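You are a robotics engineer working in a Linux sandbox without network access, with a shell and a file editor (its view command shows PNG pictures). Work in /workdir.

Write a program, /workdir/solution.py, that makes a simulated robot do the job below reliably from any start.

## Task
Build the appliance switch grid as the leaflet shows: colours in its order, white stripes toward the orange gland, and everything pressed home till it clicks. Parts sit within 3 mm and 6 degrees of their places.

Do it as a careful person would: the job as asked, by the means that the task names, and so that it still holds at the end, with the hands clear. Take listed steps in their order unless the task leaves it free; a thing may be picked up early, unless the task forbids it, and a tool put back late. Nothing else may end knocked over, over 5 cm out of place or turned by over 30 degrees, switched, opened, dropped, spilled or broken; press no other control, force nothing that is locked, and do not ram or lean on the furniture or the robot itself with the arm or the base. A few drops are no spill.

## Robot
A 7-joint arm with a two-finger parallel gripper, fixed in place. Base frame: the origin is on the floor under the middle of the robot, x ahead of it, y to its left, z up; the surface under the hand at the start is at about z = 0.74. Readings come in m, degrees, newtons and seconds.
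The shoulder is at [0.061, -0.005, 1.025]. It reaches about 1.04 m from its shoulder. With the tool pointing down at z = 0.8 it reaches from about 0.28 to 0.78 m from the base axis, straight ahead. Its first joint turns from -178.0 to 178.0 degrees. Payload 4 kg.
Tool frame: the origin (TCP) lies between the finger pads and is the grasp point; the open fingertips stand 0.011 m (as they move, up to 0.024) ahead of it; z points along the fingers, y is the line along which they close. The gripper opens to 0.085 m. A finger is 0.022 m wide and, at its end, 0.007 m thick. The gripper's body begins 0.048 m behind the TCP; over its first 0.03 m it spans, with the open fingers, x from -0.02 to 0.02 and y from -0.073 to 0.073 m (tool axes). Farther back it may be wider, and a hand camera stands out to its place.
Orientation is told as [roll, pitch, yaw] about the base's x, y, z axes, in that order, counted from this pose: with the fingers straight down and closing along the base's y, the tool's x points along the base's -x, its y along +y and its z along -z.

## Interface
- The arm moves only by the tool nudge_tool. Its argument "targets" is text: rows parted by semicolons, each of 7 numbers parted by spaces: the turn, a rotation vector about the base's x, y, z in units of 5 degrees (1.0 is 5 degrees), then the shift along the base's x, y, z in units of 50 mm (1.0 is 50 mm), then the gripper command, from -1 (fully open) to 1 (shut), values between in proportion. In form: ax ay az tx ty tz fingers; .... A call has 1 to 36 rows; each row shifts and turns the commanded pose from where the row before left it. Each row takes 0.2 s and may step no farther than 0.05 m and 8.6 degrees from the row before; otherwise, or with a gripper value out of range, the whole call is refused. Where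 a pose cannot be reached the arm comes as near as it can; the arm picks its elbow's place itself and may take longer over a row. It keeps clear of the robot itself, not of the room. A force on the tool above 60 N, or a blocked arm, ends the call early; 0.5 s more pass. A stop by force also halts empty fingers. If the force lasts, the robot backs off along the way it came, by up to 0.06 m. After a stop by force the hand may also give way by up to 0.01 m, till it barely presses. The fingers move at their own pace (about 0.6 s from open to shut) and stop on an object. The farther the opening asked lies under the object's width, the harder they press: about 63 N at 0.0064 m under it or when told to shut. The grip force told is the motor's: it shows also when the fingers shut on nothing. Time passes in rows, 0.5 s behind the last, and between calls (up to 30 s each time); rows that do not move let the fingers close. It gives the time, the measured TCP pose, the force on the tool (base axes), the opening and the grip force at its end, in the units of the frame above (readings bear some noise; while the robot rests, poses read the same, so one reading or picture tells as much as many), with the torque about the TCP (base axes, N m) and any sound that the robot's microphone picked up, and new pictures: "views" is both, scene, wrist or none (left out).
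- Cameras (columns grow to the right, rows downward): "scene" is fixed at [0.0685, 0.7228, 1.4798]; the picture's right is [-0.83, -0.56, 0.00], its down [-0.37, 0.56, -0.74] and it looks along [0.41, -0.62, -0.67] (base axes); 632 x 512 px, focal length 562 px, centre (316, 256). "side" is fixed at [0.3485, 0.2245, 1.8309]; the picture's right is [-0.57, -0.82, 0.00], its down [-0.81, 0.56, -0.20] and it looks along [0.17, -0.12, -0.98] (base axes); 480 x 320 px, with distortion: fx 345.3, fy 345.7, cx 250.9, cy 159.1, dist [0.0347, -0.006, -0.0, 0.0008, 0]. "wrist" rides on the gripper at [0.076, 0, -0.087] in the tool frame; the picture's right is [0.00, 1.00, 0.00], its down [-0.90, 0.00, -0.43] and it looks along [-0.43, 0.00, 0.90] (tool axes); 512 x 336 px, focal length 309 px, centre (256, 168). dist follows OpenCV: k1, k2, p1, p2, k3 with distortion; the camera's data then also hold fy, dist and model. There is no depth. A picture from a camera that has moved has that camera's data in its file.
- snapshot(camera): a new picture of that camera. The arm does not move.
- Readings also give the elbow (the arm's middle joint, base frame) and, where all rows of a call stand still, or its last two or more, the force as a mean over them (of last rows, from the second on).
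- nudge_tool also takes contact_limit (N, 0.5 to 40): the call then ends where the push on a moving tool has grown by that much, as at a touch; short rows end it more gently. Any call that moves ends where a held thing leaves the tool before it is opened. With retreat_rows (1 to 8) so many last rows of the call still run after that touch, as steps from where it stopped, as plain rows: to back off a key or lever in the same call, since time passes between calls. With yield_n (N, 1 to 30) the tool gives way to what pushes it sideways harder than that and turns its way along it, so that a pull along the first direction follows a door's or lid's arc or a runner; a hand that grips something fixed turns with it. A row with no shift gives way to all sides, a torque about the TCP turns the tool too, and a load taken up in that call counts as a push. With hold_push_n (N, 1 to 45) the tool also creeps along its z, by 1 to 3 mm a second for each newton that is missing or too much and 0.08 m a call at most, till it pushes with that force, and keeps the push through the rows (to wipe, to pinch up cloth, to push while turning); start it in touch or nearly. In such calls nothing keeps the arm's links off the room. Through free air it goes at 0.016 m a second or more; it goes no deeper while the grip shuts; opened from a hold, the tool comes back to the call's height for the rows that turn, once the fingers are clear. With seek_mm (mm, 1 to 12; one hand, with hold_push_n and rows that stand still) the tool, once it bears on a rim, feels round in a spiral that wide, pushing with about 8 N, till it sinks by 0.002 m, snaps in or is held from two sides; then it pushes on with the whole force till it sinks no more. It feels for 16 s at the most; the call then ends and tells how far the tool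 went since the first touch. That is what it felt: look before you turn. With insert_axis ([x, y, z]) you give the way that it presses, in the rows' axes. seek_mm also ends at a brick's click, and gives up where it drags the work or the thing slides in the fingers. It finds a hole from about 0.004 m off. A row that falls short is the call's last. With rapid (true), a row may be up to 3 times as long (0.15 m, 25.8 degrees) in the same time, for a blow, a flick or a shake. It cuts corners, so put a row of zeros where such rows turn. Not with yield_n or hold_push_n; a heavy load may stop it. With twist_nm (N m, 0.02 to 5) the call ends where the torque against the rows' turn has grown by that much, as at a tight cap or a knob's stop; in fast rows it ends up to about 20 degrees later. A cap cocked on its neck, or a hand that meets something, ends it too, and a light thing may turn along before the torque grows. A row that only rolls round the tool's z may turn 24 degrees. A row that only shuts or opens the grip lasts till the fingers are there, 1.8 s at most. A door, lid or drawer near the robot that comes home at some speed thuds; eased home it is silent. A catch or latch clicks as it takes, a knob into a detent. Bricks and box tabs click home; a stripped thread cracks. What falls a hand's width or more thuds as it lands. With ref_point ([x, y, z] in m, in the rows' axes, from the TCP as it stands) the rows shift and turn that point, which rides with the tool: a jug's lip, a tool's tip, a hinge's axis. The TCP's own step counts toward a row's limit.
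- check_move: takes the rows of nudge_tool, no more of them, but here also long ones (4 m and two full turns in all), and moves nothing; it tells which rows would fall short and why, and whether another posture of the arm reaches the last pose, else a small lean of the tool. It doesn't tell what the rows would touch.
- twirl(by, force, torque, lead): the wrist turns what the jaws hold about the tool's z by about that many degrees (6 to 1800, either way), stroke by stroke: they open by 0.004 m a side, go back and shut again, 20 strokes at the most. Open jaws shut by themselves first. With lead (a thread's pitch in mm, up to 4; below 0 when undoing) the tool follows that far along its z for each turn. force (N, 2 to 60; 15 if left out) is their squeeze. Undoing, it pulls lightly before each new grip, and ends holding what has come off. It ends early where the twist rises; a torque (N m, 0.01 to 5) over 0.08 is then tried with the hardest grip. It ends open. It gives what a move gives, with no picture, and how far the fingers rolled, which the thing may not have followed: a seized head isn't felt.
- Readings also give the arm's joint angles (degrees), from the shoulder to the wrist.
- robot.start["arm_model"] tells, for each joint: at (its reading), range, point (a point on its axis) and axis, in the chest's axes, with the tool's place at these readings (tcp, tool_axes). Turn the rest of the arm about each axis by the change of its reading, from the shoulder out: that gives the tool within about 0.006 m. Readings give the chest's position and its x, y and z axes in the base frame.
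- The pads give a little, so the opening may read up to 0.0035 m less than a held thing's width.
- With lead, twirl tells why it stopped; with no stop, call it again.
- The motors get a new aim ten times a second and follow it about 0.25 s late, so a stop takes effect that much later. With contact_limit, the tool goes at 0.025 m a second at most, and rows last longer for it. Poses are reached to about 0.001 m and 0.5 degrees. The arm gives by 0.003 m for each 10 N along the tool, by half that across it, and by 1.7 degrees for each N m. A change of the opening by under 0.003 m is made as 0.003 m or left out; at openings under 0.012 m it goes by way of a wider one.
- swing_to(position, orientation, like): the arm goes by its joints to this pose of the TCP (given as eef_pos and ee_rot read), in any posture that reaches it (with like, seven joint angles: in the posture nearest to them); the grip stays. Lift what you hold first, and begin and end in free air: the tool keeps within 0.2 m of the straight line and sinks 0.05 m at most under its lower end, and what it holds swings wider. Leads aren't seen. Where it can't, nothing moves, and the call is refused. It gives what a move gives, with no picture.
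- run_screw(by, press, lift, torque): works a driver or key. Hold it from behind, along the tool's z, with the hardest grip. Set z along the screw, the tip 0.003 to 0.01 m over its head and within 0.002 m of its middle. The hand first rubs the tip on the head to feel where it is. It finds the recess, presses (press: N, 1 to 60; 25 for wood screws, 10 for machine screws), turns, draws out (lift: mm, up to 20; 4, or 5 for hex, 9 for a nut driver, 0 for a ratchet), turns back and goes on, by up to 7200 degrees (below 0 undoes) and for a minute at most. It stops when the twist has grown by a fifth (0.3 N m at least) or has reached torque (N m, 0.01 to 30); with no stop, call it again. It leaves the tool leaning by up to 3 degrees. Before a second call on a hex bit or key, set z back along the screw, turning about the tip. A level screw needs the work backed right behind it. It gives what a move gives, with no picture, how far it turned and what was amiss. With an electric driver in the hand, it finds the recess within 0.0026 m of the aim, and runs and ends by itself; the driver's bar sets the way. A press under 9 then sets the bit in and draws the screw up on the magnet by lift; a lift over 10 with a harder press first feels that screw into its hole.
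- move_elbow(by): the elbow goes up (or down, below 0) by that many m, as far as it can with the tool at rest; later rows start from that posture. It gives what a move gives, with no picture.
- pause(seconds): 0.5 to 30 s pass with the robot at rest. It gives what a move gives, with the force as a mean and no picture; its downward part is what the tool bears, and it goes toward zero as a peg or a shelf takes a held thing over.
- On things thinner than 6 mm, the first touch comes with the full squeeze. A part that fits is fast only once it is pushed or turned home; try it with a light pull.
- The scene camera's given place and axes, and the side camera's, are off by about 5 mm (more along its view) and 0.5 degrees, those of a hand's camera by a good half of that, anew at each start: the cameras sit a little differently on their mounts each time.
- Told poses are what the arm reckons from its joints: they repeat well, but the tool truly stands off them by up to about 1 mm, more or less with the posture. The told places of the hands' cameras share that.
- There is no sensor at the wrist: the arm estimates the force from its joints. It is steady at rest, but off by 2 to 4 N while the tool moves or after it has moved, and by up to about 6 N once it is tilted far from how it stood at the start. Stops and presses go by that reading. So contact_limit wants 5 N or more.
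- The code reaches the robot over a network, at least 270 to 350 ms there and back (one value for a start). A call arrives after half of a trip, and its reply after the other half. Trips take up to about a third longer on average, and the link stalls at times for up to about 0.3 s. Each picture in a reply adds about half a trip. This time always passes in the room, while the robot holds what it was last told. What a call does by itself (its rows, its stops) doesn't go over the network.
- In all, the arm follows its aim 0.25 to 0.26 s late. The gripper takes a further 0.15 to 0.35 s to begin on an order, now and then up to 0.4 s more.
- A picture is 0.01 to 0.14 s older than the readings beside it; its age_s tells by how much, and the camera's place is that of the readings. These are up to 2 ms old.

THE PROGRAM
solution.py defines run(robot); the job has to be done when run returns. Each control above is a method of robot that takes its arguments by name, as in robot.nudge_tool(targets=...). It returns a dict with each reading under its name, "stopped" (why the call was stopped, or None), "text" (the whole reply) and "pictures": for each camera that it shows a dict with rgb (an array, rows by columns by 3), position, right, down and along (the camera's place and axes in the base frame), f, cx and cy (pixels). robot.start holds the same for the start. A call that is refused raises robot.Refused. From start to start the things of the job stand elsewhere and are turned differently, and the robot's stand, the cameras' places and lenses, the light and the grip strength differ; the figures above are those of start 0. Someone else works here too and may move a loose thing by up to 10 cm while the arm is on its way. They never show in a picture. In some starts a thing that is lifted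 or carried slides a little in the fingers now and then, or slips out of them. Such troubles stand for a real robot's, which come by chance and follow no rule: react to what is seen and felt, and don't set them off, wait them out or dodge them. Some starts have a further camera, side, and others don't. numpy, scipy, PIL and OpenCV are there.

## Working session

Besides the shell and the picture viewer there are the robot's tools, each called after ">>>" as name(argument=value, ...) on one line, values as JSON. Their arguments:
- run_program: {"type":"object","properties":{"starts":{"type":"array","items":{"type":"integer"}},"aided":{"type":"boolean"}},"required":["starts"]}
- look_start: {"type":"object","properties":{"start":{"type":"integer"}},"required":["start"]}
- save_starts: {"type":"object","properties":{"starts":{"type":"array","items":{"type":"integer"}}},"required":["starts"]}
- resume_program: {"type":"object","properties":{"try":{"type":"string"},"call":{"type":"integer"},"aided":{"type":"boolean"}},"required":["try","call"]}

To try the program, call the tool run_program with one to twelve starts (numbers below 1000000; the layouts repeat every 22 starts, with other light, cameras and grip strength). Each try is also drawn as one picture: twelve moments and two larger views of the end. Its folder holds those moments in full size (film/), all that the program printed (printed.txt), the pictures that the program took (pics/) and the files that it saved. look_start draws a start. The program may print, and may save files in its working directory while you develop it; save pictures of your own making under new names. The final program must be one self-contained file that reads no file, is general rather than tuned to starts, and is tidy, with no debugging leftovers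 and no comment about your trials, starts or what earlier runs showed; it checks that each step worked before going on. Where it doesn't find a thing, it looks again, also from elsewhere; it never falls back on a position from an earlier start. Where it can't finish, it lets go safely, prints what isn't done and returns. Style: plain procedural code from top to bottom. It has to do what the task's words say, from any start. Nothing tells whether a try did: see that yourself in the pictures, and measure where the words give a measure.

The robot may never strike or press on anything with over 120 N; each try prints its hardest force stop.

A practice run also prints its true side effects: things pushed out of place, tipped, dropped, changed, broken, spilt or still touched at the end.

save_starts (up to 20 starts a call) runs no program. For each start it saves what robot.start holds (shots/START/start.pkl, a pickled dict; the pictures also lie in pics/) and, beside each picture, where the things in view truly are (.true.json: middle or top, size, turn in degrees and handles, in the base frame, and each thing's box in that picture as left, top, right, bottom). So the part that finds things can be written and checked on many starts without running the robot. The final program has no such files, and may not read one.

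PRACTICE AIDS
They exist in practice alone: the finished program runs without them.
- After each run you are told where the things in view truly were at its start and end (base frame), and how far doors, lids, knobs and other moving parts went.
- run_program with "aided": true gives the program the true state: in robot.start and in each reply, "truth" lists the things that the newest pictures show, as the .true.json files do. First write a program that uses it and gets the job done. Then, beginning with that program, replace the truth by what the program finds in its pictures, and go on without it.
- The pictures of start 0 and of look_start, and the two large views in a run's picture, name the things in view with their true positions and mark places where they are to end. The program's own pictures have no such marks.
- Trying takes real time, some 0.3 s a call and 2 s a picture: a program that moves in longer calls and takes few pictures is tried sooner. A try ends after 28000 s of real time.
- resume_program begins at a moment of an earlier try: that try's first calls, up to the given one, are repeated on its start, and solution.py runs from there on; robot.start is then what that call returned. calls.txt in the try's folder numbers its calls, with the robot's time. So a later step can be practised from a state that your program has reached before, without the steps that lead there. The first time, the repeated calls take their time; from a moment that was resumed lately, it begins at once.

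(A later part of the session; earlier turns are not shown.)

```bash
cd /workdir && cat src/p3.py src/p4.py
```

```text
# ---------------------------------------------------------------- pictures

def camera_place(picture):
    R = Rotation.from_matrix(np.c_[picture["right"], picture["down"], picture["along"]]).as_matrix()
    return pose(R, picture["position"])


def make_view(picture, gap):
    view = SimpleNamespace(told=camera_place(picture), rgb=picture["rgb"].astype("f4"), gap=gap, f=picture["f"],
                           centre=np.array([picture["cx"], picture["cy"]]) - 0.5)
    place_view(view)
    return view


def place_view(view):
    """Set the camera's and the hand's pose, and mark the pixels that the fingers cover."""
    view.T = view.told @ S.camera_fix
    view.hand = view.told @ inv(S.mount) @ S.hand_offset
    fingers = [solid * MM for solid in finger_pads(view.gap) + finger_links(view.gap)]
    view.fingers = grown(silhouette(view, fingers[:2], view.hand), 1) | grown(silhouette(view, fingers[2:], view.hand), 4)
    view.colours = None


def learn_mount(picture):
    """From all pictures so far: the camera's told place on the hand, and the bias of the hand's readings."""
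    R = camera_place(picture)[:3, :3] @ S.mount[:3, :3].T
    S.sightings.append(np.c_[R, np.eye(3), np.subtract(picture["position"], S.reply["eef_pos"])])
    rows = np.vstack(S.sightings + [0.25 * np.eye(3, 7, 3)])
    S.mount[:3, 3], S.bias = np.linalg.lstsq(rows[:, :6], rows[:, 6], rcond=None)[0].reshape(2, 3)


def take_view():
    """A picture from the hand at rest in free air. Later moves count from the pose that it shows."""
    picture = S.robot.snapshot(camera="wrist")["pictures"]["wrist"]
    learn_mount(picture)
    view = make_view(picture, opening())
    S.aim = view.hand
    return view


def project(view, points):
    Q = (points - view.T[:3, 3]) @ view.T[:3, :3]
    return Q[..., :2] / np.maximum(Q[..., 2:], 0.005) * view.f + view.centre


def on_level(view, pixels, z):
    x = (np.asarray(pixels) - view.centre) / view.f
    rays = np.concatenate([x, np.ones_like(x[..., :1])], axis=-1) @ view.T[:3, :3].T
    return view.T[:3, 3] + rays * (z - view.T[2, 3]) / np.minimum(rays[..., 2:], -0.01)


def sample(image, pixels):
    return cv2.remap(image, pixels.astype("f4"), None, cv2.INTER_LINEAR, borderMode=cv2.BORDER_REPLICATE)


def fill(size, polygons):
    mask = np.zeros(size, "u1")
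    for polygon in polygons:
        cv2.fillConvexPoly(mask, cv2.convexHull((polygon * 16).astype("i4")), 1, cv2.LINE_8, 4)
    return mask


def silhouette(view, solids, T):
    return fill(view.rgb.shape[:2], [project(view, apply(T, solid)) for solid in solids])


def grown(mask, pixels):
    return cv2.dilate(mask, cv2.getStructuringElement(cv2.MORPH_ELLIPSE, (2 * pixels + 1,) * 2))


def middle(thing):
    return apply(thing.T, S.shapes[thing.kind].middle)


def range_of(view, thing):
    return norm(middle(thing) - view.T[:3, 3])


def in_picture(view, points, border=3):
    pixels, (height, width) = project(view, points), view.fingers.shape
    inside = (pixels > border).all(1) & (pixels < (width - 1 - border, height - 1 - border)).all(1)
    return inside & (sample(view.fingers, pixels[None])[0] == 0)


# ---------------------------------------------------------------- colours, measured against the bench's wood

def ramp(x, zero, one):
    return np.clip((x - zero) / (one - zero), 0, 1)


def tints(rgb):
    """Redness, blueness and lightness, as logarithms."""
    logs = np.log(rgb + 4)
    return np.stack([logs[..., 0] - logs[..., 1], logs[..., 2] - logs[..., 1], logs[..., 1]], axis=-1)


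def colours(view):
    """For each colour's name, how surely each pixel has it."""
    if view.colours is None:
        tint = tints(cv2.GaussianBlur(view.rgb, (0, 0), 0.7)) - S.wood
        wood = (np.abs(tint) < (0.07, 0.09, 0.9)).all(2) & (view.fingers == 0)
        if wood.mean() > 0.1:
            tint -= np.median(tint[wood], axis=0)
        u, v, light = tint.transpose(2, 0, 1)
        weight = cv2.blur(cv2.blur(wood.astype("f4"), (61, 61)), (61, 61))
        light = light - cv2.blur(cv2.blur((wood * light).astype("f4"), (61, 61)), (61, 61)) / (weight + 0.01)
        c = dict(green=ramp(-u - v, 0.1, 0.3) * ramp(-u, 0.12, 0.25),
                 blue=ramp(v - u, 0.56, 0.72) * ramp(v, 0.15, 0.3), red=ramp(u, 0.3, 0.5) * ramp(v, -0.6, -0.4),
                 yellow=ramp(-v, 0.25, 0.4) * ramp(u, 0.45, 0.3) * ramp(u, -0.25, -0.1),
                 orange=ramp(u, 0.3, 0.5) * ramp(-v, 0.35, 0.55))
        plain = 1 - np.max(list(c.values()), axis=0)
        c["black"] = plain * np.maximum(ramp(light, -0.6, -0.9), ramp(v, 0.06, 0.14) * ramp(light, -0.15, -0.35))
        c["white"] = plain * ramp(v, 0.04, 0.11) * ramp(light, -1.0, -0.7)
        c["grey"] = plain * np.maximum(ramp(v, 0.06, 0.14), c["black"]) * ramp(light, 0.2, 0.0)
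        c["brown"] = plain * ramp(u - v, 0.06, 0.16) * ramp(light, -0.15, -0.35)
        c["mixed"] = np.max([c["white"], c["black"], c["brown"], c["orange"]], axis=0)
        c["wood"] = 1 - np.maximum(c["mixed"], 1 - plain)
        view.colours, view.light = {name: value.astype("f4") for name, value in c.items()}, light
        places = on_level(view, np.dstack(np.meshgrid(*map(np.arange, light.shape[::-1]))), S.bench + 0.01)
        depth = (places - view.T[:3, 3]) @ view.T[:3, 2]
        view.pixel_area = (depth / view.f) ** 2 * (norm(places - S.shoulder, axis=2) < 1.2)
    return view.colours


# ---------------------------------------------------------------- fitting a shape's edges

def blocked(shape, eye, points):
    """Which of the points the shape hides from the eye; all in the shape's frame."""
    height = shape.planes[:, :3] @ eye + shape.planes[:, 3] + 0.04 * MM
    slope = (points - eye) @ shape.planes[:, :3].T
    slope[np.abs(slope) < 1e-12] = 1e-12
    crossing = -height / slope
    enters = np.maximum.reduceat(np.where(slope < 0, crossing, 0), shape.first, axis=1)
    leaves = np.minimum.reduceat(np.where(slope > 0, crossing, 1), shape.first, axis=1)
    return (enters < leaves).any(axis=1)


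def hidden_by(things, eye, points):
    hidden = np.zeros(len(points), bool)
    rays = (points - eye) / norm(points - eye, axis=1, keepdims=True)
    for thing in things:
        shape, back = S.shapes[thing.kind], inv(thing.T)
        near = norm(np.cross(rays, middle(thing) - eye), axis=1) < shape.radius
        if near.any():
            hidden[near] |= blocked(shape, apply(back, eye), apply(back, points[near]))
    return hidden


def outline(view, shape, T, around):
    """Points on the shape's edges that show in the view, and the edges' directions."""
    eye = apply(inv(T), view.T[:3, 3])
    one, two = (((eye - shape.points) * n).sum(1) > 0 for n in (shape.n1, shape.n2))
    k = np.flatnonzero(np.where(shape.sharp, one | two, one ^ two) & in_picture(view, apply(T, shape.points)))
    k = k[~blocked(shape, eye, shape.points[k])]
    k = k[~hidden_by(around, view.T[:3, 3], apply(T, shape.points[k]))]
    return apply(T, shape.points[k]), shape.along[k] @ T[:3, :3].T


def match_edges(view, points, along, reach):
    """Look across each edge point for the picture's edge.

    Gives the offset in pixels, a weight, and how the offset changes per metre that the point moves.
    """
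    pixels = project(view, points)
    tangent = project(view, points + 0.1 * MM * along) - pixels
    tangent /= norm(tangent, axis=1, keepdims=True) + 1e-12
    normal = tangent[:, ::-1] * (-1, 1)
    steps = np.arange(-reach - 1, reach + 1.01, 0.5)
    across = pixels[:, None] + steps[:, None] * normal[:, None]
    profile = sum(sample(view.rgb, across + side * tangent[:, None]) for side in (-1, 0, 1)) / 3
    contrast = norm(profile[:, 2:] - profile[:, :-2], axis=2) / (profile[:, 1:-1].mean(2) + 40) * 100
    before, at, after = contrast[:, :-2], contrast[:, 1:-1], contrast[:, 2:]
    merit = (at >= before) * (at > after) * np.sqrt(at) * np.exp(-(steps[2:-2] / reach) ** 2)
    best = np.arange(len(points)), merit.argmax(1)
    bend = np.minimum(before[best] - 2 * at[best] + after[best], -1e-6)
    offset = steps[2:-2][best[1]] + np.clip(0.25 * (before[best] - after[best]) / bend, -0.25, 0.25)
    depth = (points - view.T[:3, 3]) @ view.T[:3, 2]
    slope = np.c_[normal * view.f, -(normal * (pixels - view.centre)).sum(1)] / depth[:, None] @ view.T[:3, :3].T
    return offset, ramp(at[best], 1.5, 7.5) * (merit[best] > 0), slope


def motion_rows(slope, levers, axes=np.eye(3)):
    """Change of the offsets per millimetre along, and per degree about, the axes."""
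    return np.c_[slope @ axes * MM, np.cross(levers, slope) @ axes * np.radians(1)]


def robust_step(rows, offset, weight, reach, spread, so_far):
    """One least-squares step that plays down stray edges and keeps within the spread allowed."""
    step, free = np.zeros(len(spread)), np.asarray(spread) > 0
    A, prior = rows[:, free], 1 / np.asarray(spread, float)[free] ** 2
    for scale in (reach / 1.5, reach / 3, reach / 4):
        w = weight / (1 + ((offset - rows @ step) / scale) ** 2)
        step[free] = np.linalg.solve(A.T * w @ A + np.diag(prior), A.T @ (w * offset) - prior * so_far[free])
    return step


def fit(shape, T, views, around=(), spread=(10, 10, 0, 0, 0, 20), reaches=(4, 3, 2, 1.5), axes=np.eye(3)):
    """Move the shape onto its edges in the views. Gives its pose and the share of its edges found."""
    so_far, support = np.zeros(6), 0
    for reach in reaches:
        pivot, found = apply(T, shape.middle), []
        for view in views:
            points, along = outline(view, shape, T, around)
            if len(points) > 4:
                found.append((points, *match_edges(view, points, along, reach)))
        if not found:
            return T, 0
        points, offset, weight, slope = (np.concatenate(column) for column in zip(*found))
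        rows = motion_rows(slope, points - pivot, axes)
        step = robust_step(rows, offset, weight, reach, spread, so_far)
        so_far += step
        R = turn(axes @ step[3:])
        T = pose(R, pivot - R @ pivot + axes @ step[:3] * MM) @ T
        support = (weight * np.exp(-(offset - rows @ step) ** 2)).mean()
    return T, support


# ---------------------------------------------------------------- finding things on the bench

SWITCH_COLOURS = ("green", "blue", "yellow", "red")
KIT = [("plate", "white", 1), ("frame", "grey", 2), *[("switch", colour, 1) for colour in SWITCH_COLOURS],
       ("holder", "white", 4), ("cap", "black", 4)]
BENCH_GRID = np.mgrid[0:1.2:0.02, -1:1:0.02, 0:1][..., 0].transpose(1, 2, 0)


def resting(kind, R, height=0.0):
    """The pose of a thing that rests, turned by R, with its middle over the origin."""
    shape = S.shapes[kind]
    return pose(R, -R @ shape.middle * (1, 1, 0) + (S.bench + height - (shape.corners @ R[2]).min()) * Z)


def resting_poses(kind):
    """The ways in which a kind can rest: (pose over the bench, headings that differ, handicap)."""
    module = [(turn(Y, -85), 0, 360, 0), (np.eye(3), 0, 180, 0), (turn(X, 180), 0, 180, 0.1),
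              (turn(X, 80), 0, 360, 0.1)]
    ways = dict(switch=module, holder=module, leaflet=[(turn(X, 60), 0, 360, 0)],
                plate=[(np.eye(3), 0.0248, 180, 0), (np.eye(3), 0, 180, 0.05)],
                cap=[(np.eye(3), 0, 1, 0), (turn(X, 90), 0, 180, 0.05)],
                fuse=[(turn(X, 90), 0, 180, 0), (np.eye(3), 0, 1, 0.05)]).get(kind, [(np.eye(3), 0, 180, 0)])
    return [(resting(kind, R, height), period, handicap) for R, height, period, handicap in ways]


def slide_outline(view, evidence, shape, poses):
    """Slide the shape's silhouette, at each pose, over the evidence. Gives (score, pose) for each."""
    centre = apply(poses[0], shape.middle)
    pixel = project(view, centre)
    scale = min(1.5, 30 * norm(centre - view.T[:3, 3]) / (view.f * shape.radius))
    smooth = cv2.GaussianBlur(evidence, (0, 0), 0.4 / scale)
    window = cv2.warpAffine(smooth, np.c_[scale * np.eye(2), 60 - scale * pixel], (121, 121))
    results = []
    for T in poses:
        inner = fill((81, 81), [(project(view, apply(T, solid)) - pixel) * scale + 40 for solid in shape.solids])
        ring = grown(inner, 3) - inner
        template = (inner / max(inner.sum(), 1) - ring / max(ring.sum(), 1)).astype("f4") / 2
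        _, score, _, at = cv2.minMaxLoc(cv2.matchTemplate(window, template, cv2.TM_CCORR))
        results.append((score, moved(T, on_level(view, pixel + np.subtract(at, 20) / scale, centre[2]) - centre)))
    return results


def agreement(view, thing, unknown):
    """Shares of the thing's silhouette that show and that have its colour, and of its rim that have not."""
    shape, colour = S.shapes[thing.kind], colours(view)[thing.colour]
    inner = silhouette(view, shape.solids, thing.T)
    ring = grown(inner, max(2, int(0.1 * shape.radius * view.f / range_of(view, thing)))) > inner
    inside, ring = (inner > 0) & ~unknown, ring & ~unknown
    if inside.sum() < 10 or ring.sum() < 10:
        return 0, 0, 0
    whole = in_picture(view, apply(thing.T, shape.points), 0).mean()
    return min(whole, inside.sum() / inner.sum()), colour[inside].mean(), 1 - colour[ring].mean()


def covered(view, things, margin=0.0):
    """The pixels that the fingers or these things take up."""
    mask = view.fingers.copy()
    for thing in things:
        shape = S.shapes[thing.kind]
        if in_picture(view, apply(thing.T, shape.points), -20).any():
            slack = margin * (3 if thing.kind == "leaflet" else 1) * view.f / range_of(view, thing)
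            mask |= grown(silhouette(view, shape.solids, thing.T), int(min(slack, 12)))
    return mask > 0


def recognise(view, kind, colour, pixel, unknown, around):
    """The pose of a thing of this kind near the pixel that best explains the picture."""
    shape = S.shapes[kind]
    evidence = (2 * colours(view)[colour] - 1) * ~unknown
    guesses = []
    for rest, period, handicap in resting_poses(kind):
        height = apply(rest, shape.middle)[2]
        place = on_level(view, pixel, height)
        for step in (30, 10, 5) if shape.radius > 0.06 else (30, 10):
            poses = [pose(turn(Z, yaw), place * (1, 1, 0)) @ rest for yaw in range(0, period, step)]
            results = slide_outline(view, evidence, shape, poses)
            scores = np.array([score for score, _ in results])
            place = apply(results[scores.argmax()][1], shape.middle)
            if scores.max() < 0.2:
                break
        peaks = np.flatnonzero((scores >= np.roll(scores, 1)) & (scores >= np.roll(scores, -1)))
        guesses += [(scores[k] - handicap, handicap, results[k][1]) for k in peaks]
    guesses.sort(key=lambda guess: -guess[0])
    best = None
    for score, handicap, T in guesses[:5]:
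        if score > max(0.25, guesses[0][0] - 0.15):
            thing = SimpleNamespace(kind=kind, colour=colour, fixed=False)
            blur = max(4, round(0.06 * shape.radius * view.f / norm(T[:3, 3] - view.T[:3, 3])))
            thing.T, thing.support = fit(shape, T, [view], around, reaches=(blur, blur, blur // 2 + 1, 2, 1.5))
< truncated lines 309-321 >
...- S.shoulder) < 1.2 and ring.any() and colours(view)["wood"][ring].mean() > 0.4


def believable(view, thing, unknown):
    shown = 0.15 if thing.kind == "leaflet" else 0.6
    if thing.shown < shown or thing.filled < 0.6 or thing.merit < 1.05 or not on_bench(view, thing, unknown):
        return False
    light = view.light[(silhouette(view, S.shapes[thing.kind].solids, thing.T) > 0) & ~unknown]
    if thing.kind == "cap":
        return np.percentile(light, 15) < -0.85 and thing.framed > 0.65
    return thing.kind not in ("holder", "plate") or np.percentile(light, 80) > -0.15


def spot(view, kind, colour, known):
    """Things of a kind and colour that show in the view, besides the known ones."""
    shape, found = S.shapes[kind], []
    unknown = covered(view, known, 0.002)
    left = (colours(view)[colour] > 0.5) & ~unknown
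    least_area = 0.35 * np.sort(np.ptp(shape.corners, axis=0))[1] * shape.radius
    for _ in range(10):
        count, labels, _, centres = cv2.connectedComponentsWithStats(left.astype("u1"))
        areas = np.bincount(labels.ravel(), (left * view.pixel_area).ravel(), count)
        areas[areas > 16 * shape.radius ** 2] = 0
        k = areas.argmax()
        if areas[k] < least_area:
            break
        thing = recognise(view, kind, colour, centres[k], unknown, known + found)
        if thing and believable(view, thing, unknown):
            found.append(thing)
            unknown |= covered(view, [thing], 0.002)
            left &= ~unknown
        else:
            left &= labels != k
    return found


def twins(kind):
    """The turns after which a kind's shape is the same."""
    turns = [turn(Z, yaw) for yaw in range(0, 360, 15 if kind in ROUND else 180)]
    return [pose(R) for R in turns]


def twin_nearest(kind, T, other):
    return min((T @ twin for twin in twins(kind)), key=lambda twin: norm(turn_between(twin, other)))


def is_known(thing):
    return any(thing is other for other in S.things)


def forget(thing):
    S.things = [other for other in S.things if other is not thing]


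def take_in(view, wanted=None, spared=None):
    """Bring what is known of the loose parts up to date with the view."""
    if S.load is not None:
        S.load.T = view.hand @ S.load.held
    for kind, colour, _ in KIT:
        doubtful = {}
        for thing in others(spared):
            if (thing.kind, thing.colour) == (kind, colour) and not thing.fixed:
                shown, filled, _ = agreement(view, thing, covered(view, [t for t in S.things if t is not thing]))
                closer = range_of(view, thing) < 0.7 * thing.range * shown ** 2
                if shown > 0.5 and (closer or filled < 0.65 or thing is wanted):
                    doubtful[id(thing)] = thing, filled
        for new in spot(view, kind, colour, [t for t in S.things if id(t) not in doubtful]):
            new.view = view
            same = [t for t in others(spared) if (t.kind, t.colour) == (kind, colour) and not t.fixed
                    and norm(middle(t) - middle(new)) < 0.008 + 0.5 * S.shapes[kind].radius]
            if same:
                new.T = twin_nearest(kind, new.T, same[0].T)
                vars(same[0]).update(vars(new))
                doubtful.pop(id(same[0]), None)
            else:
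                S.things.append(new)
        for thing, filled in doubtful.values():
            if filled < 0.45 or thing is wanted:
                forget(thing)
    wood = sample(colours(view)["wood"], project(view, BENCH_GRID + S.bench * Z)) > 0.5
    S.bare |= wood & in_picture(view, (BENCH_GRID + S.bench * Z).reshape(-1, 3)).reshape(wood.shape)


# ---------------------------------------------------------------- looking around

def camera_pose(target, distance, bearing, slant):
    """The hand's pose from which the camera looks at the target, slanting toward the bearing."""
    R = turn(Z, bearing + 180) @ turn(Y, slant + angle(S.mount[:3, 2], Z)) @ TOOL_DOWN
    return pose(R, target - R @ (S.mount[:3, 3] + distance * S.mount[:3, 2]))


def can_look_from(H, target, ignored=None):
    room, height = hand_room(H, FULL_OPENING, others())
    eye = apply(H, S.mount[:3, 3])
    return (spare_reach(H) > 4 and room > 0.02 and height > 0.045
            and not hidden_by(others(ignored), eye, target[None])[0])


def viewpoints(target, distance, ignored=None, slants=(-10, 10, -25, 25, 35)):
    outward = heading(target - S.shoulder)
    for farther in (0, 0.06):
        for side in (0, 40, -40, 80, -80):
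            for slant in slants:
                H = camera_pose(target, distance + farther, outward + side, slant)
                if can_look_from(H, target, ignored):
                    yield H
                    break


def view_from(H):
    """Take a picture from this pose of the empty hand; None if it cannot get there."""
    if not travel(H):
        return None
    if opening() < FULL_OPENING - 0.003:
        set_opening(FULL_OPENING)
    raise_elbow()
    return take_view()


def view_of(target, distance, ignored=None, skip=0, **options):
    """A picture of the target, from the best place or, with skip, from another one."""
    places = list(itertools.islice(viewpoints(target, distance, ignored, **options), skip + 2))
    for H in places[skip:] + places[:skip]:
        view = view_from(H)
        if view is not None:
            return view
    raise Stuck("there is no place to look from")


def sweep(height, shift=0):
    """Pictures of the bench, in two arcs around the robot."""
    near = [(0.47, bearing, -5) for bearing in (-30, 5, 40)]
    far = [(0.76, bearing, 12) for bearing in (52, 34, 16, -2, -20, -38)]
    for radius, bearing, slant in near + far:
        target = S.shoulder * (1, 1, 0) + radius * turn(Z, bearing + shift) @ X + S.bench * Z
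        H = camera_pose(target, height, bearing + shift, slant)
        view = view_from(H) if hand_room(H, FULL_OPENING, others())[0] > 0.02 else None
        if view is not None:
            yield view


def fixture(kind, colour, T):
    S.things.append(SimpleNamespace(kind=kind, colour=colour, T=T, fixed=True))
    return S.things[-1]


def locate(kind, colour, views):
    """Find a thing that stays where it is; look again from other places if the views lack it."""
    for shift in (9, -9, None):
        found = [thing for view in views for thing in spot(view, kind, colour, S.things)]
        if found:
            best = max(found, key=lambda thing: thing.merit + 0.3 * thing.shown)
            return fixture(kind, colour, fit(S.shapes[kind], best.T, views, S.things, reaches=(6, 4, 3))[0])
        if shift is not None:
            views = list(sweep(0.5, shift))
    raise Stuck(f"the {kind} is not to be seen")


def turn_to_gland(box, views):
    """Of the box's four likely headings, take the one that puts the gland on the orange."""
    gland = S.shapes["box"].solids[2]
    headings = [box.T @ pose(turn(Z, yaw)) for yaw in range(0, 360, 90)]
    orange = [sum((colours(view)["orange"] * silhouette(view, [gland], T)).sum() for view in views) for T in headings]
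    if max(orange) < 30 or sorted(orange)[-2] > 0.5 * max(orange):
        raise Stuck("the box's gland is not to be seen")
    box.T = headings[int(np.argmax(orange))]


def calibrate(box, views):
    """Fit the box, the bench's height and the camera's seat on the hand to views from several sides."""
    shape, so_far = S.shapes["box"], np.zeros(12 + 3 * len(views))
    spread = [5, 5, 0.7, 0, 0, 3] + [3, 3, 3, 0.4, 0.4, 0.4] + [0.3] * 3 * len(views)
    for reach in (10, 8, 6, 4, 3, 2, 1.5, 1.5):
        pivot, found = box.T[:3, 3], []
        for k, view in enumerate(views):
            points, along = outline(view, shape, box.T, others(box))
            offset, weight, slope = match_edges(view, points, along, reach)
            arm_error = np.zeros((len(points), 3 * len(views)))
            arm_error[:, 3 * k:3 * k + 3] = slope * MM
            camera = -motion_rows(slope, points - view.T[:3, 3], view.T[:3, :3])
            found.append((np.c_[motion_rows(slope, points - pivot), camera, arm_error], offset, weight))
        rows, offset, weight = (np.concatenate(column) for column in zip(*found))
        step = robust_step(rows, offset, weight, reach, spread, so_far)
        so_far[:12] += step[:12]
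        box.T = moved(box.T, step[:3] * MM, step[3:6])
        S.camera_fix = S.camera_fix @ pose(turn(step[9:12]), step[6:9] * MM)
        for view in views:
            place_view(view)
    S.bench = box.T[2, 3]
    return np.average(np.abs(offset - rows @ step) < 0.7, weights=weight)


def free_spots(radius, things):
    """Bare places of this radius on the bench at a handy distance, the roomiest first."""
    cells = BENCH_GRID[cv2.distanceTransform(S.bare.astype("u1"), cv2.DIST_L2, 3) * 0.02 > radius + 0.015]
    cells = cells[np.abs(norm((cells - S.shoulder)[:, :2], axis=1) - 0.52) < 0.13] + S.bench * Z
    room = np.min([distance_to(S.shapes[t.kind], apply(inv(t.T), cells + 0.005 * Z)) for t in things], axis=0)
    merit = (np.minimum(room - radius, 0.07) - 0.1 * np.abs(norm((cells - S.shoulder)[:, :2], axis=1) - 0.52)
             - 0.05 * norm(cells - S.box.T[:3, 3], axis=1))
    spots = []
    for k in np.argsort(-merit):
        if room[k] > radius + 0.012 and all(norm(cells[k] - other) > 0.05 for other in spots):
            spots.append(cells[k])
    return spots[:12]


def calibrate_fingers():
    """Find where the fingers stand against the camera: sideways by sight, lengthwise by touching the bench."""
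    set_opening(0.03)
    spots = free_spots(0.04, S.things)
    if not spots:
        raise Stuck("there is no free place on the bench")
    H = pose(turn(Z, heading(spots[0] - S.shoulder) + 180) @ TOOL_DOWN, spots[0] + tip_ahead(0.03) * Z)
    if not travel(moved(H, 0.012 * Z)):
        raise Stuck("the bench is out of reach")
    view = take_view()
    view.fingers[:] = 0
    seen, _ = fit(make_shape(finger_pads(view.gap), 1), view.hand, [view], (), (0.15, 1, 0.15, 0, 0, 0), axes=H[:3, :3])
    heights = []
    for _ in range(3):
        follow([moved(H, -0.005 * Z)], 0.003, contact_limit=6)
        heights.append(hand()[2, 3] - tip_ahead(opening()) - S.bench)
        follow([moved(H, 0.008 * Z)])
    S.hand_offset = pose(p=(0, (inv(view.hand) @ seen)[1, 3], np.clip(np.mean(heights), -0.003, 0.003)))
    S.aim = S.aim @ S.hand_offset


def study_box(box, far_views):
    target = apply(box.T, 0.035 * Z)
    outward, views = heading(target - S.shoulder), []
    for side, slant, distance in ((0, -5, 0.33), (0, 25, 0.24), (0, -35, 0.24), (70, -25, 0.22), (70, 15, 0.26),
                                  (130, -25, 0.26), (-70, -25, 0.22), (-70, 15, 0.26), (-130, -25, 0.26)):
        H = camera_pose(target, distance, outward + side, slant)
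        view = view_from(H) if can_look_from(H, target, box) else None
        if view is not None:
            views.append(view)
    turn_to_gland(box, views + far_views)
    if len(views) < 4 or calibrate(box, views) < 0.5:
        raise Stuck("the box could not be measured")
    return views


def colour_order(view, leaflet):
    """The switches' colours in the leaflet's plan view, left to right with the gland on top."""
    grid = np.mgrid[0:0.21:MM, 0.005:0.1:MM, 0:1][..., 0].transpose(1, 2, 0)
    pixels, places = project(view, apply(leaflet.T, grid)), {}
    for colour in SWITCH_COLOURS:
        mask = (sample(colours(view)[colour], pixels) > 0.5).astype("u1")
        mask = cv2.morphologyEx(mask, cv2.MORPH_CLOSE, np.ones((2, 2)))
        count, _, stats, centres = cv2.connectedComponentsWithStats(cv2.erode(mask, np.ones((2, 2))))
        places[colour] = [centres[k][::-1] for k in range(1, count) if stats[k, cv2.CC_STAT_AREA] > 3]
    warm = sample(np.maximum(colours(view)["orange"], colours(view)["red"]), pixels) > 0.5
    for row in itertools.product(*places.values()):
        row = np.array(row)
        gaps = np.diff(np.sort(row[:, 0]))
        if np.ptp(row[:, 1]) < 3 and 5 < gaps.min() and np.ptp(gaps) < 3:
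            off = np.argwhere(warm) - row.mean(0)
            gland = off[(np.abs(off[:, 0]) < gaps.mean()) & (np.abs(off[:, 1]) > gaps.mean()), 1]
            if len(gland) > 5:
                return [SWITCH_COLOURS[k] for k in np.argsort(row[:, 0] * np.sign(np.median(gland)))]
    return None


def read_leaflet(leaflet):
    for skip in range(4):
        view = view_of(apply(leaflet.T, (0.1, 0.05, 0.002)), 0.26, skip=skip, slants=(25, 15, 35, 5))
        take_in(view)
        order = colour_order(view, leaflet)
        if order:
            return order
    raise Stuck("the leaflet's colour order could not be read")


def read_rack(rack):
    """Find the fuses that stand in the rack, and tell their colours by how red they are."""
    shape = S.shapes["fuse"]
    for skip in range(4):
        view = view_of(apply(rack.T, 0.015 * Z), 0.19, rack, skip, slants=(35, -35, 25, -25))
        rack.T, _ = fit(S.shapes["rack"], rack.T, [view], others(rack))
        take_in(view)
        fuses, redness = [], []
        for x in (-0.0675, -0.0225, 0.0225, 0.0675):
            T, support = fit(shape, rack.T @ pose(p=x * X), [view], others(), (0.3, 0.3, 0, 0, 0, 0), (2, 1.5))
            toward = (view.T[:3, 3] - T[:3, 3]) * (1, 1, 0)
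            body = T[:3, 3] + 0.003 * toward / norm(toward) + np.linspace(0.012, 0.017, 6)[:, None] * Z
            if support > 0.4 and in_picture(view, body).all() and not hidden_by(others(), view.T[:3, 3], body).any():
                fuses.append(T)
                redness.append(tints(sample(view.rgb, project(view, body)[None])[0].mean(0))[0] - S.wood[0])
        names = ["black" if red < 0.22 else "brown" if red < 0.8 else "red" for red in redness]
        dbg("fuses", np.round(redness, 2), names)
        if sorted(names) == sorted(FUSE_FOR.values()):
            break
    for T, name in zip(fuses, names):
        fixture("fuse", name, T).slot = inv(rack.T) @ T


def survey():
    """Learn where everything is. Gives the switches' colours in the leaflet's order."""
    views = list(sweep(0.46))
    bench = [tints(view.rgb)[:200].reshape(-1, 3) for view in views]
    S.wood = np.median(np.vstack(bench), axis=0)
    box = locate("box", "mixed", views)
    leaflet = locate("leaflet", "white", views)
    close_views = study_box(box, views)
    for view in views:
        place_view(view)
    leaflet.T, _ = fit(S.shapes["leaflet"], leaflet.T, views, others(leaflet))
    S.box, S.assembly, S.rack = box, [box], locate("rack", "brown", views)
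    plates = [plate for view in views for plate in spot(view, "plate", "white", S.things)]
    for plate in sorted(plates, key=lambda plate: -plate.merit)[:1]:
        if plate.T[2, 3] > S.bench + 0.01:
            fixture("stand", "brown", moved(plate.T, (S.bench - plate.T[2, 3]) * Z))
    for view in views + close_views:
        take_in(view)
    order = read_leaflet(leaflet)
    calibrate_fingers()
    read_rack(S.rack)
    return order
```

```bash
cd /workdir && sed -n 305,325p src/p3.py; cat src/p5.py src/dev.py mk.py sm.sh
```

```text
        if score > max(0.25, guesses[0][0] - 0.15):
            thing = SimpleNamespace(kind=kind, colour=colour, fixed=False)
            blur = max(4, round(0.06 * shape.radius * view.f / norm(T[:3, 3] - view.T[:3, 3])))
            thing.T, thing.support = fit(shape, T, [view], around, reaches=(blur, blur, blur // 2 + 1, 2, 1.5))
            thing.shown, thing.filled, thing.framed = agreement(view, thing, unknown)
            thing.merit = thing.filled + thing.framed - 1 + thing.support - handicap
            thing.range = range_of(view, thing) / max(thing.shown, 0.1) ** 2
            if best is None or thing.merit > best.merit:
                best = thing
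    return best


def on_bench(view, thing, unknown):
    """Whether the thing is within reach and has wood around it."""
    inner = silhouette(view, S.shapes[thing.kind].solids, thing.T)
    ring = (grown(inner, 14) > grown(inner, 4)) & ~unknown
    return norm(middle(thing) - S.shoulder) < 1.2 and ring.any() and colours(view)["wood"][ring].mean() > 0.4


def believable(view, thing, unknown):
    shown = 0.15 if thing.kind == "leaflet" else 0.6


# ---------------------------------------------------------------- choosing a grip and a place to go with it

def make_hold(kind, axis, centre, width, play, lowest=-50, final=False):
    """A pair of faces to grip. In the plane between the fingers: where the pads bear, and what is in their way."""
    shape, centre, width = S.shapes[kind], np.multiply(centre, MM), width * MM
    plane = np.array([v for v in (Z, X, Y) if v @ axis == 0])
    grid = centre + np.mgrid[-40:40.1:0.5, -40:40.1:0.5].reshape(2, -1).T * MM @ plane

    def solid(distance):
        return [distance_to(shape, grid + side * distance * axis) < 0.1 * MM for side in (-1, 1)]

    in_way = grid[:, 2] < lowest * MM
    for distance in np.arange(width / 2 + 0.6 * MM, width / 2 + (play / 2 + 7) * MM, 2 * MM):
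        in_way |= np.any(solid(distance), axis=0)
    return SimpleNamespace(axis=axis, centre=centre, plane=plane, width=width, gap=width + play * MM, final=final,
                           grid=grid, in_way=in_way, face=grid[np.all(solid(width / 2 - 0.4 * MM), axis=0) & ~in_way])


def make_holds():
    """Frames and the plate are gripped through two windows, modules by the neck. Final holds suit the fitting."""
    holds = dict(frame=[make_hold("frame", X, (0, 0, 5), 61.2, 11, 1, True), make_hold("frame", Y, (0, 0, 5), 54, 12, 1)],
                 plate=[make_hold("plate", X, (0, y, 14.5), 61.2, 10, lowest, lowest > 10)
                        for y in (-30, 30) for lowest in (11.5, 4)],
                 fuse=[make_hold("fuse", Y, (0, 0, 20), 6.4, 10, 15.5, True)],
                 cap=[make_hold("cap", Y, (0, 0, 9), 16.6, 12, 2.5, True)])
    for kind in ("switch", "holder"):
        holds[kind] = [make_hold(kind, Y, (0, 0, 8), 26, 12, final=True), make_hold(kind, Y, (0, 0, -11), 42, 12),
                       make_hold(kind, X, (0, 0, -8), 21.5, 12)]
    holds["holder"].append(make_hold("holder", Z, (0, 0, -5.25), 37.5, 12))
    return holds


def place_pads(hold, R, obstacles):
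    """The hand's pose, in the part's frame and turned by R, that lays the pads best on the faces; and their area."""
    shifts = np.arange(-9, 9.1)[:, None] * MM

    def depth_to_touch(points, margin):
        x, _, z = ((points - hold.centre) @ R).T
        return z - margin + np.interp((np.abs(x - shifts) - margin) / MM, (8, 10.1, 11, 11.1), (0, 0.9, 3, 1000)) * MM

    face = depth_to_touch(hold.face[::3], 0)
    depth = np.minimum(depth_to_touch(obstacles, MM).min(1), 0.012)
    area = 0.75 * (face < depth[:, None]).sum(1)
    k = np.argmax(area * (1 - np.abs(shifts[:, 0]) / 0.04))
    return pose(R, hold.centre + R @ (shifts[k, 0], 0, depth[k] - tip_ahead(hold.width))), area[k]


def backed(H, distance):
    return moved(H, -distance * H[:3, 2])


def tilt(H):
    return angle(H[:3, 2], -Z)


def strain(H, gap, things):
    """How awkward it is to come to H along the fingers and to rise from it; infinite if it cannot be done."""
    spare = spare_reach(H, backed(H, APPROACH), moved(H, 0.05 * Z))
    if spare < 2:
        return np.inf
    room, height = np.min([hand_room(backed(H, back), gap, things) for back in (0, 0.015, 0.03, APPROACH)], axis=0)
    if room < 1.5 * MM or height < 0.8 * MM:
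        return np.inf
    return (tilt(H) / 45) ** 2 + 2 * ramp(spare, 20, 2) + 2 * ramp(room, 0.008, 0.001)


def grips_on(thing, things):
    """All ways to grip the thing where it lies among the things, the best first."""
    grips = []
    for twin in twins(thing.kind) if thing.kind in ROUND else [np.eye(4)]:
        T = thing.T @ twin
        for hold in S.holds[thing.kind]:
            if abs(T[2, :3] @ hold.axis) > 0.2:
                continue
            in_way = (hold.in_way | (apply(T, hold.grid)[:, 2] < S.bench + MM)).reshape(161, 161).astype("u1")
            obstacles = hold.grid[(in_way > cv2.erode(in_way, None)).ravel()]
            for lean in range(0, 360, 5):
                z = turn(hold.axis, lean) @ -hold.plane[0]
                R = np.c_[np.cross(hold.axis, z), hold.axis, z]
                if tilt(T @ pose(R)) > 61:
                    continue
                G, area = place_pads(hold, R, obstacles)
                share = area / min(len(hold.face) / 4, 200)
                for flip in (np.eye(4), pose(turn(Z, 180))) if share > 0.12 else ():
                    H = T @ G @ flip
                    if spare_reach(H) > 2:
                        cost = (tilt(H) / 45) ** 2 + 3 * ramp(share, 0.7, 0.1) + abs(joints_for(H)[0][6]) / 500
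                        grips.append(SimpleNamespace(hold=hold, twin=twin, G=G @ flip, H=H, cost=cost + (not hold.final)))
    grips = sorted(grips, key=lambda grip: grip.cost)[:250]
    for grip in grips:
        grip.cost += strain(grip.H, grip.hold.gap, things)
    return sorted((grip for grip in grips if grip.cost < np.inf), key=lambda grip: grip.cost)


def seat_for(place, thing, hold, G):
    """The pose in its place that the thing can be brought to with this grip, or None."""
    if not hold.final or tilt(G) > (50 if thing.kind == "fuse" else 4):
        return None
    if thing.kind == "plate":
        seat = twin_nearest("plate", place.T, thing.T)
        return seat if (seat[:3, :3] @ hold.centre) @ S.box.T[:3, 0] > 0 and spare_reach(seat @ G) > 8 else None
    best = np.inf, None
    for twin in twins(thing.kind):
        H = place.T @ twin @ G
        across = abs(H[:3, 1] @ S.box.T[:3, 0])
        if thing.kind not in ROUND or across > 0.99 or tilt(G) > 4:
            cost = strain(H, hold.width + 0.004, others(thing, S.box, place.site)) if thing.kind in ROUND else 0
            cost += abs(joints_for(H)[0][6]) / 500 - across / 2
            if cost < best[0]:
                best = cost, place.T @ twin
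    return best[1]


def rest_for(thing, rest, hold, G, spots):
    """A pose on the bench, resting in the given way, that the thing can be brought to with this grip; or None."""
    best = 6, None
    for rank, cell in enumerate(spots):
        outward = heading(cell - S.shoulder)
        if thing.kind == "plate":
            yaws = [heading(thing.T[:3, 0])]
        else:  # a lying module's neck points toward the robot, so that the hand can lean that way next
            yaws = outward + (np.arange(0, 360, 30) if rest[2, 2] > 0.9 or thing.kind in ROUND else np.arange(-60, 61, 30))
        for yaw, twin in itertools.product(yaws, twins(thing.kind) if rest[2, 2] < 0.9 else [np.eye(4)]):
            T = pose(turn(Z, yaw), cell * (1, 1, 0)) @ rest @ twin
            H = T @ G
            cost = 0.15 * rank + abs(joints_for(H)[0][6]) / 200
            if abs(T[2, :3] @ hold.axis) < 0.2 and tilt(H) < 72 and cost + (tilt(H) / 45) ** 2 < best[0]:
                cost += strain(H, hold.gap, others(thing))
                if cost < best[0]:
                    best = cost, T
    return best


def ways_to_rest(kind):
    """How a part may be put down on the way: upright if that is steady, else on its side."""
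    upright, side = np.eye(3), turn(X, 90) if kind in ROUND else turn(Y, -85)
    ways = dict(frame=[upright], plate=[upright], fuse=[side]).get(kind, [upright, side])
    return [resting(kind, R) for R in ways]


def plan_move(thing, place):
    """A grip on the thing and its goal: its place if that grip allows it, else a handier pose on the bench."""
    grips = grips_on(thing, others(thing))
    for grip in grips if place is not None else ():
        if seat_for(place, thing, grip.hold, grip.G) is not None:
            return grip, None
    spots = free_spots(S.shapes[thing.kind].radius, others(thing))
    for rest in ways_to_rest(thing.kind):
        leans = [min(tilt(rest @ twin @ grip.G) for twin in twins(thing.kind)) for grip in grips]
        usable = [(grip.cost + (lean / 45) ** 2, grip) for grip, lean in zip(grips, leans)
                  if lean < 72 and not (thing.kind == "plate" and grip.hold.final)]
        best = np.inf, None, None
        for least, grip in sorted(usable, key=lambda pair: pair[0])[:10]:
            if least + 0.5 < best[0]:
                cost, T = rest_for(thing, rest, grip.hold, grip.G, spots)
                if T is not None and grip.cost + cost < best[0]:
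                    best = grip.cost + cost, grip, T
        if best[1] is not None:
            return best[1:]
    return None, None


# ======== development wrapper (not part of the final file)
import pickle as _pickle, time as _time, builtins as _b
_out = open('out.txt', 'w')
LOG = []
def dbg(*a): _b.print(f'[{len(LOG)-1+_base}]', *a, file=_out, flush=True)
print = dbg
np.set_printoptions(precision=2, suppress=True, linewidth=220)
_known = ('stops so far','clock','eef_pos','ee_rot','wrist_force','mean force','ft_torque','finger_gap','finger_force','joint angles','elbow','chest position','chest axes',"joints allow a turn about the tool's z of")
class _Spy:
    def __init__(self, robot):
        self.robot, self.start, self.Refused = robot, robot.start, robot.Refused
        LOG.append(dict(robot.start, tag='start')); self.calls = open('moves.txt', 'w'); self.spent = 0
    def __getattr__(self, name):
        def call(**kw):
            import sys
            f = sys._getframe(1); tag = []
            while f and f.f_code.co_name not in ('run', '_run', 'install'): tag.append(f.f_code.co_name); f = f.f_back
            t = _time.time(); r = getattr(self.robot, name)(**kw); self.spent += _time.time() - t
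            full = dict({k: v for k, v in LOG[-1].items() if k not in ('pictures', 'state')}, **r); full['tag'] = '<'.join(x for x in tag if x not in ('nudge', 'follow', '<genexpr>'))
            LOG.append(full)
            extra = [l[:70] for l in r.get('text', '').split('\n') if l.split(':')[0] not in _known]
            opts = {k: (np.round(v, 2).tolist() if isinstance(v, list) else v) for k, v in kw.items() if k not in ('targets', 'camera', 'position', 'orientation', 'like')}
            _b.print(len(LOG) - 1 + _base, full['tag'][:50], opts or '', full['clock'], full['eef_pos'], full['ee_rot'], 'F', full.get('mean force') if 'mean force' in r else full['wrist_force'], 'g', full['finger_gap'], full['finger_force'], 'q', [int(a) for a in full['joint angles']], extra or '', file=self.calls, flush=True)
            return r
        return call
def _dump():
    import copy
    keep = {k: v for k, v in vars(S).items() if k not in ('robot', 'reply', 'shapes', 'holds', 'hand_cache')}
    views = [(t, vars(t).pop('view')) for t in S.things if hasattr(t, 'view')]
    holds = [(t, vars(t).pop('hold')) for t in S.things if hasattr(t, 'hold')]
    _pickle.dump(keep, open(f'state_{len(LOG) - 1 + _base:04d}.pkl', 'wb'))
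    for t, v in views: t.view = v
    for t, v in holds: t.hold = v
_install, _survey, _list, _set_up, _base = install, survey, list_places, set_up, 0
def install(place):
    _dump(); dbg('=====', 21 - len(S.places), place.kind, place.colour, 'clock', S.reply['clock']); _install(place)
def survey():
    order = _survey()
    dbg(order, 'fix', S.camera_fix[:3,3]*1000, turn_between(np.eye(4), S.camera_fix), 'hand', S.hand_offset[:3,3]*1000, 'mount', S.mount[:3,3]*1000, 'bias', S.bias*1000, 'box', S.box.T[:3, 3], round(heading(S.box.T[:3, 0]), 2))
    dbg(' '.join(f"{t.kind[:2]}-{t.colour[:2]}({middle(t)[0]:.3f},{middle(t)[1]:.3f},{angle(t.T[:3,2],Z):.0f},{getattr(t,'merit',0):.1f})" for t in S.things))
    return order
if RESUME:
    _state = _pickle.loads(__import__('base64').b64decode(RESUME[1])); _base = RESUME[0]
    def set_up(robot):
        robot.start.update({k: v for k, v in _pickle.loads(__import__('base64').b64decode(RESUME[2])).items() if k not in robot.start or k == 'pictures'})
        _set_up(robot); vars(S).update(_state)
    survey = lambda: None
    list_places = lambda order: _state['places']
_run = run
def run(robot):
    t = _time.time(); spy = _Spy(robot)
    try: _run(spy)
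    except Exception:
        import traceback; dbg(traceback.format_exc()); raise
    finally:
        dbg('real time', round(_time.time() - t), 'in calls', round(spy.spent), 'pictures', sum(bool(r.get('pictures')) for r in LOG))
        _pickle.dump(LOG, open('log.pkl', 'wb'))
# python3 mk.py [run call] : build solution.py (dev), optionally for resuming
import sys,glob,base64,pickle
src=''.join(open(f).read() for f in sorted(glob.glob('/workdir/src/p[0-9].py')))
res='None'
if len(sys.argv)>2:
    d=glob.glob(f'/workdir/runs/{int(sys.argv[1]):03d}_*')[0]; n=int(sys.argv[2]); s=int(d.split('start')[1])
    st=pickle.load(open('/workdir/shots/0/start.pkl','rb'))
    l0=pickle.load(open(d+'/log.pkl','rb'))[0]
    extra={'arm_model':l0['arm_model'],'pictures':{'wrist':{k:v for k,v in l0['pictures']['wrist'].items() if k!='rgb'}}}
    res=repr((n,base64.b64encode(open(f'{d}/state_{n:04d}.pkl','rb').read()).decode(),base64.b64encode(pickle.dumps(extra)).decode()))
open('/workdir/solution.py','w').write(src+'\nRESUME = '+res+'\n'+open('/workdir/src/dev.py').read())
#!/bin/bash
# compact view of a run: sm.sh RUN [from-call]
python3 - "$@" <<'PY'
import sys,glob,re
d=glob.glob(f'/workdir/runs/{int(sys.argv[1]):03d}_*')[0]; lo=int(sys.argv[2]) if len(sys.argv)>2 else 0; hi=int(sys.argv[3]) if len(sys.argv)>3 else 9999
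out=[];n=0
for l in open(d+'/out.txt'):
    m=re.match(r'\[(\d+)\] (.*)',l.rstrip())
    if not m: out.append('\n'+l.rstrip()[:200]); continue
    n=int(m[1]); t=re.sub(r'\s+',' ',m[2]).replace('[ ','[').replace('array','').strip()
    if not lo<=n<=hi or t.startswith(('shift','eased','bo-mi','sight')): continue
    if t.startswith('push'):
        if 'True' in t or 'stop' in t: out.append(' |click@'+t.split()[1]+(' blocked' if 'stop' in t else ''))
        continue
    t=re.sub(r'(-?\d+\.\d{3,})',lambda k:'%.2f'%float(k[1]),t)
    if t.startswith(('load','seated')): t=re.sub(r'(-?\d+\.\d+)',lambda k:'%.1f'%float(k[1]),t)
    if t.startswith('miss'): t='gap '+t.split()[-1] if abs(float(re.findall(r'-?\d+\.\d*',t)[2]))<1.2 else t
    if t.startswith('gap'): continue
    out.append((f'\n[{n}] ' if not m[2].startswith(('  ','last','in rack')) else ' |')+t[:260])
print(''.join(out))
PY
```

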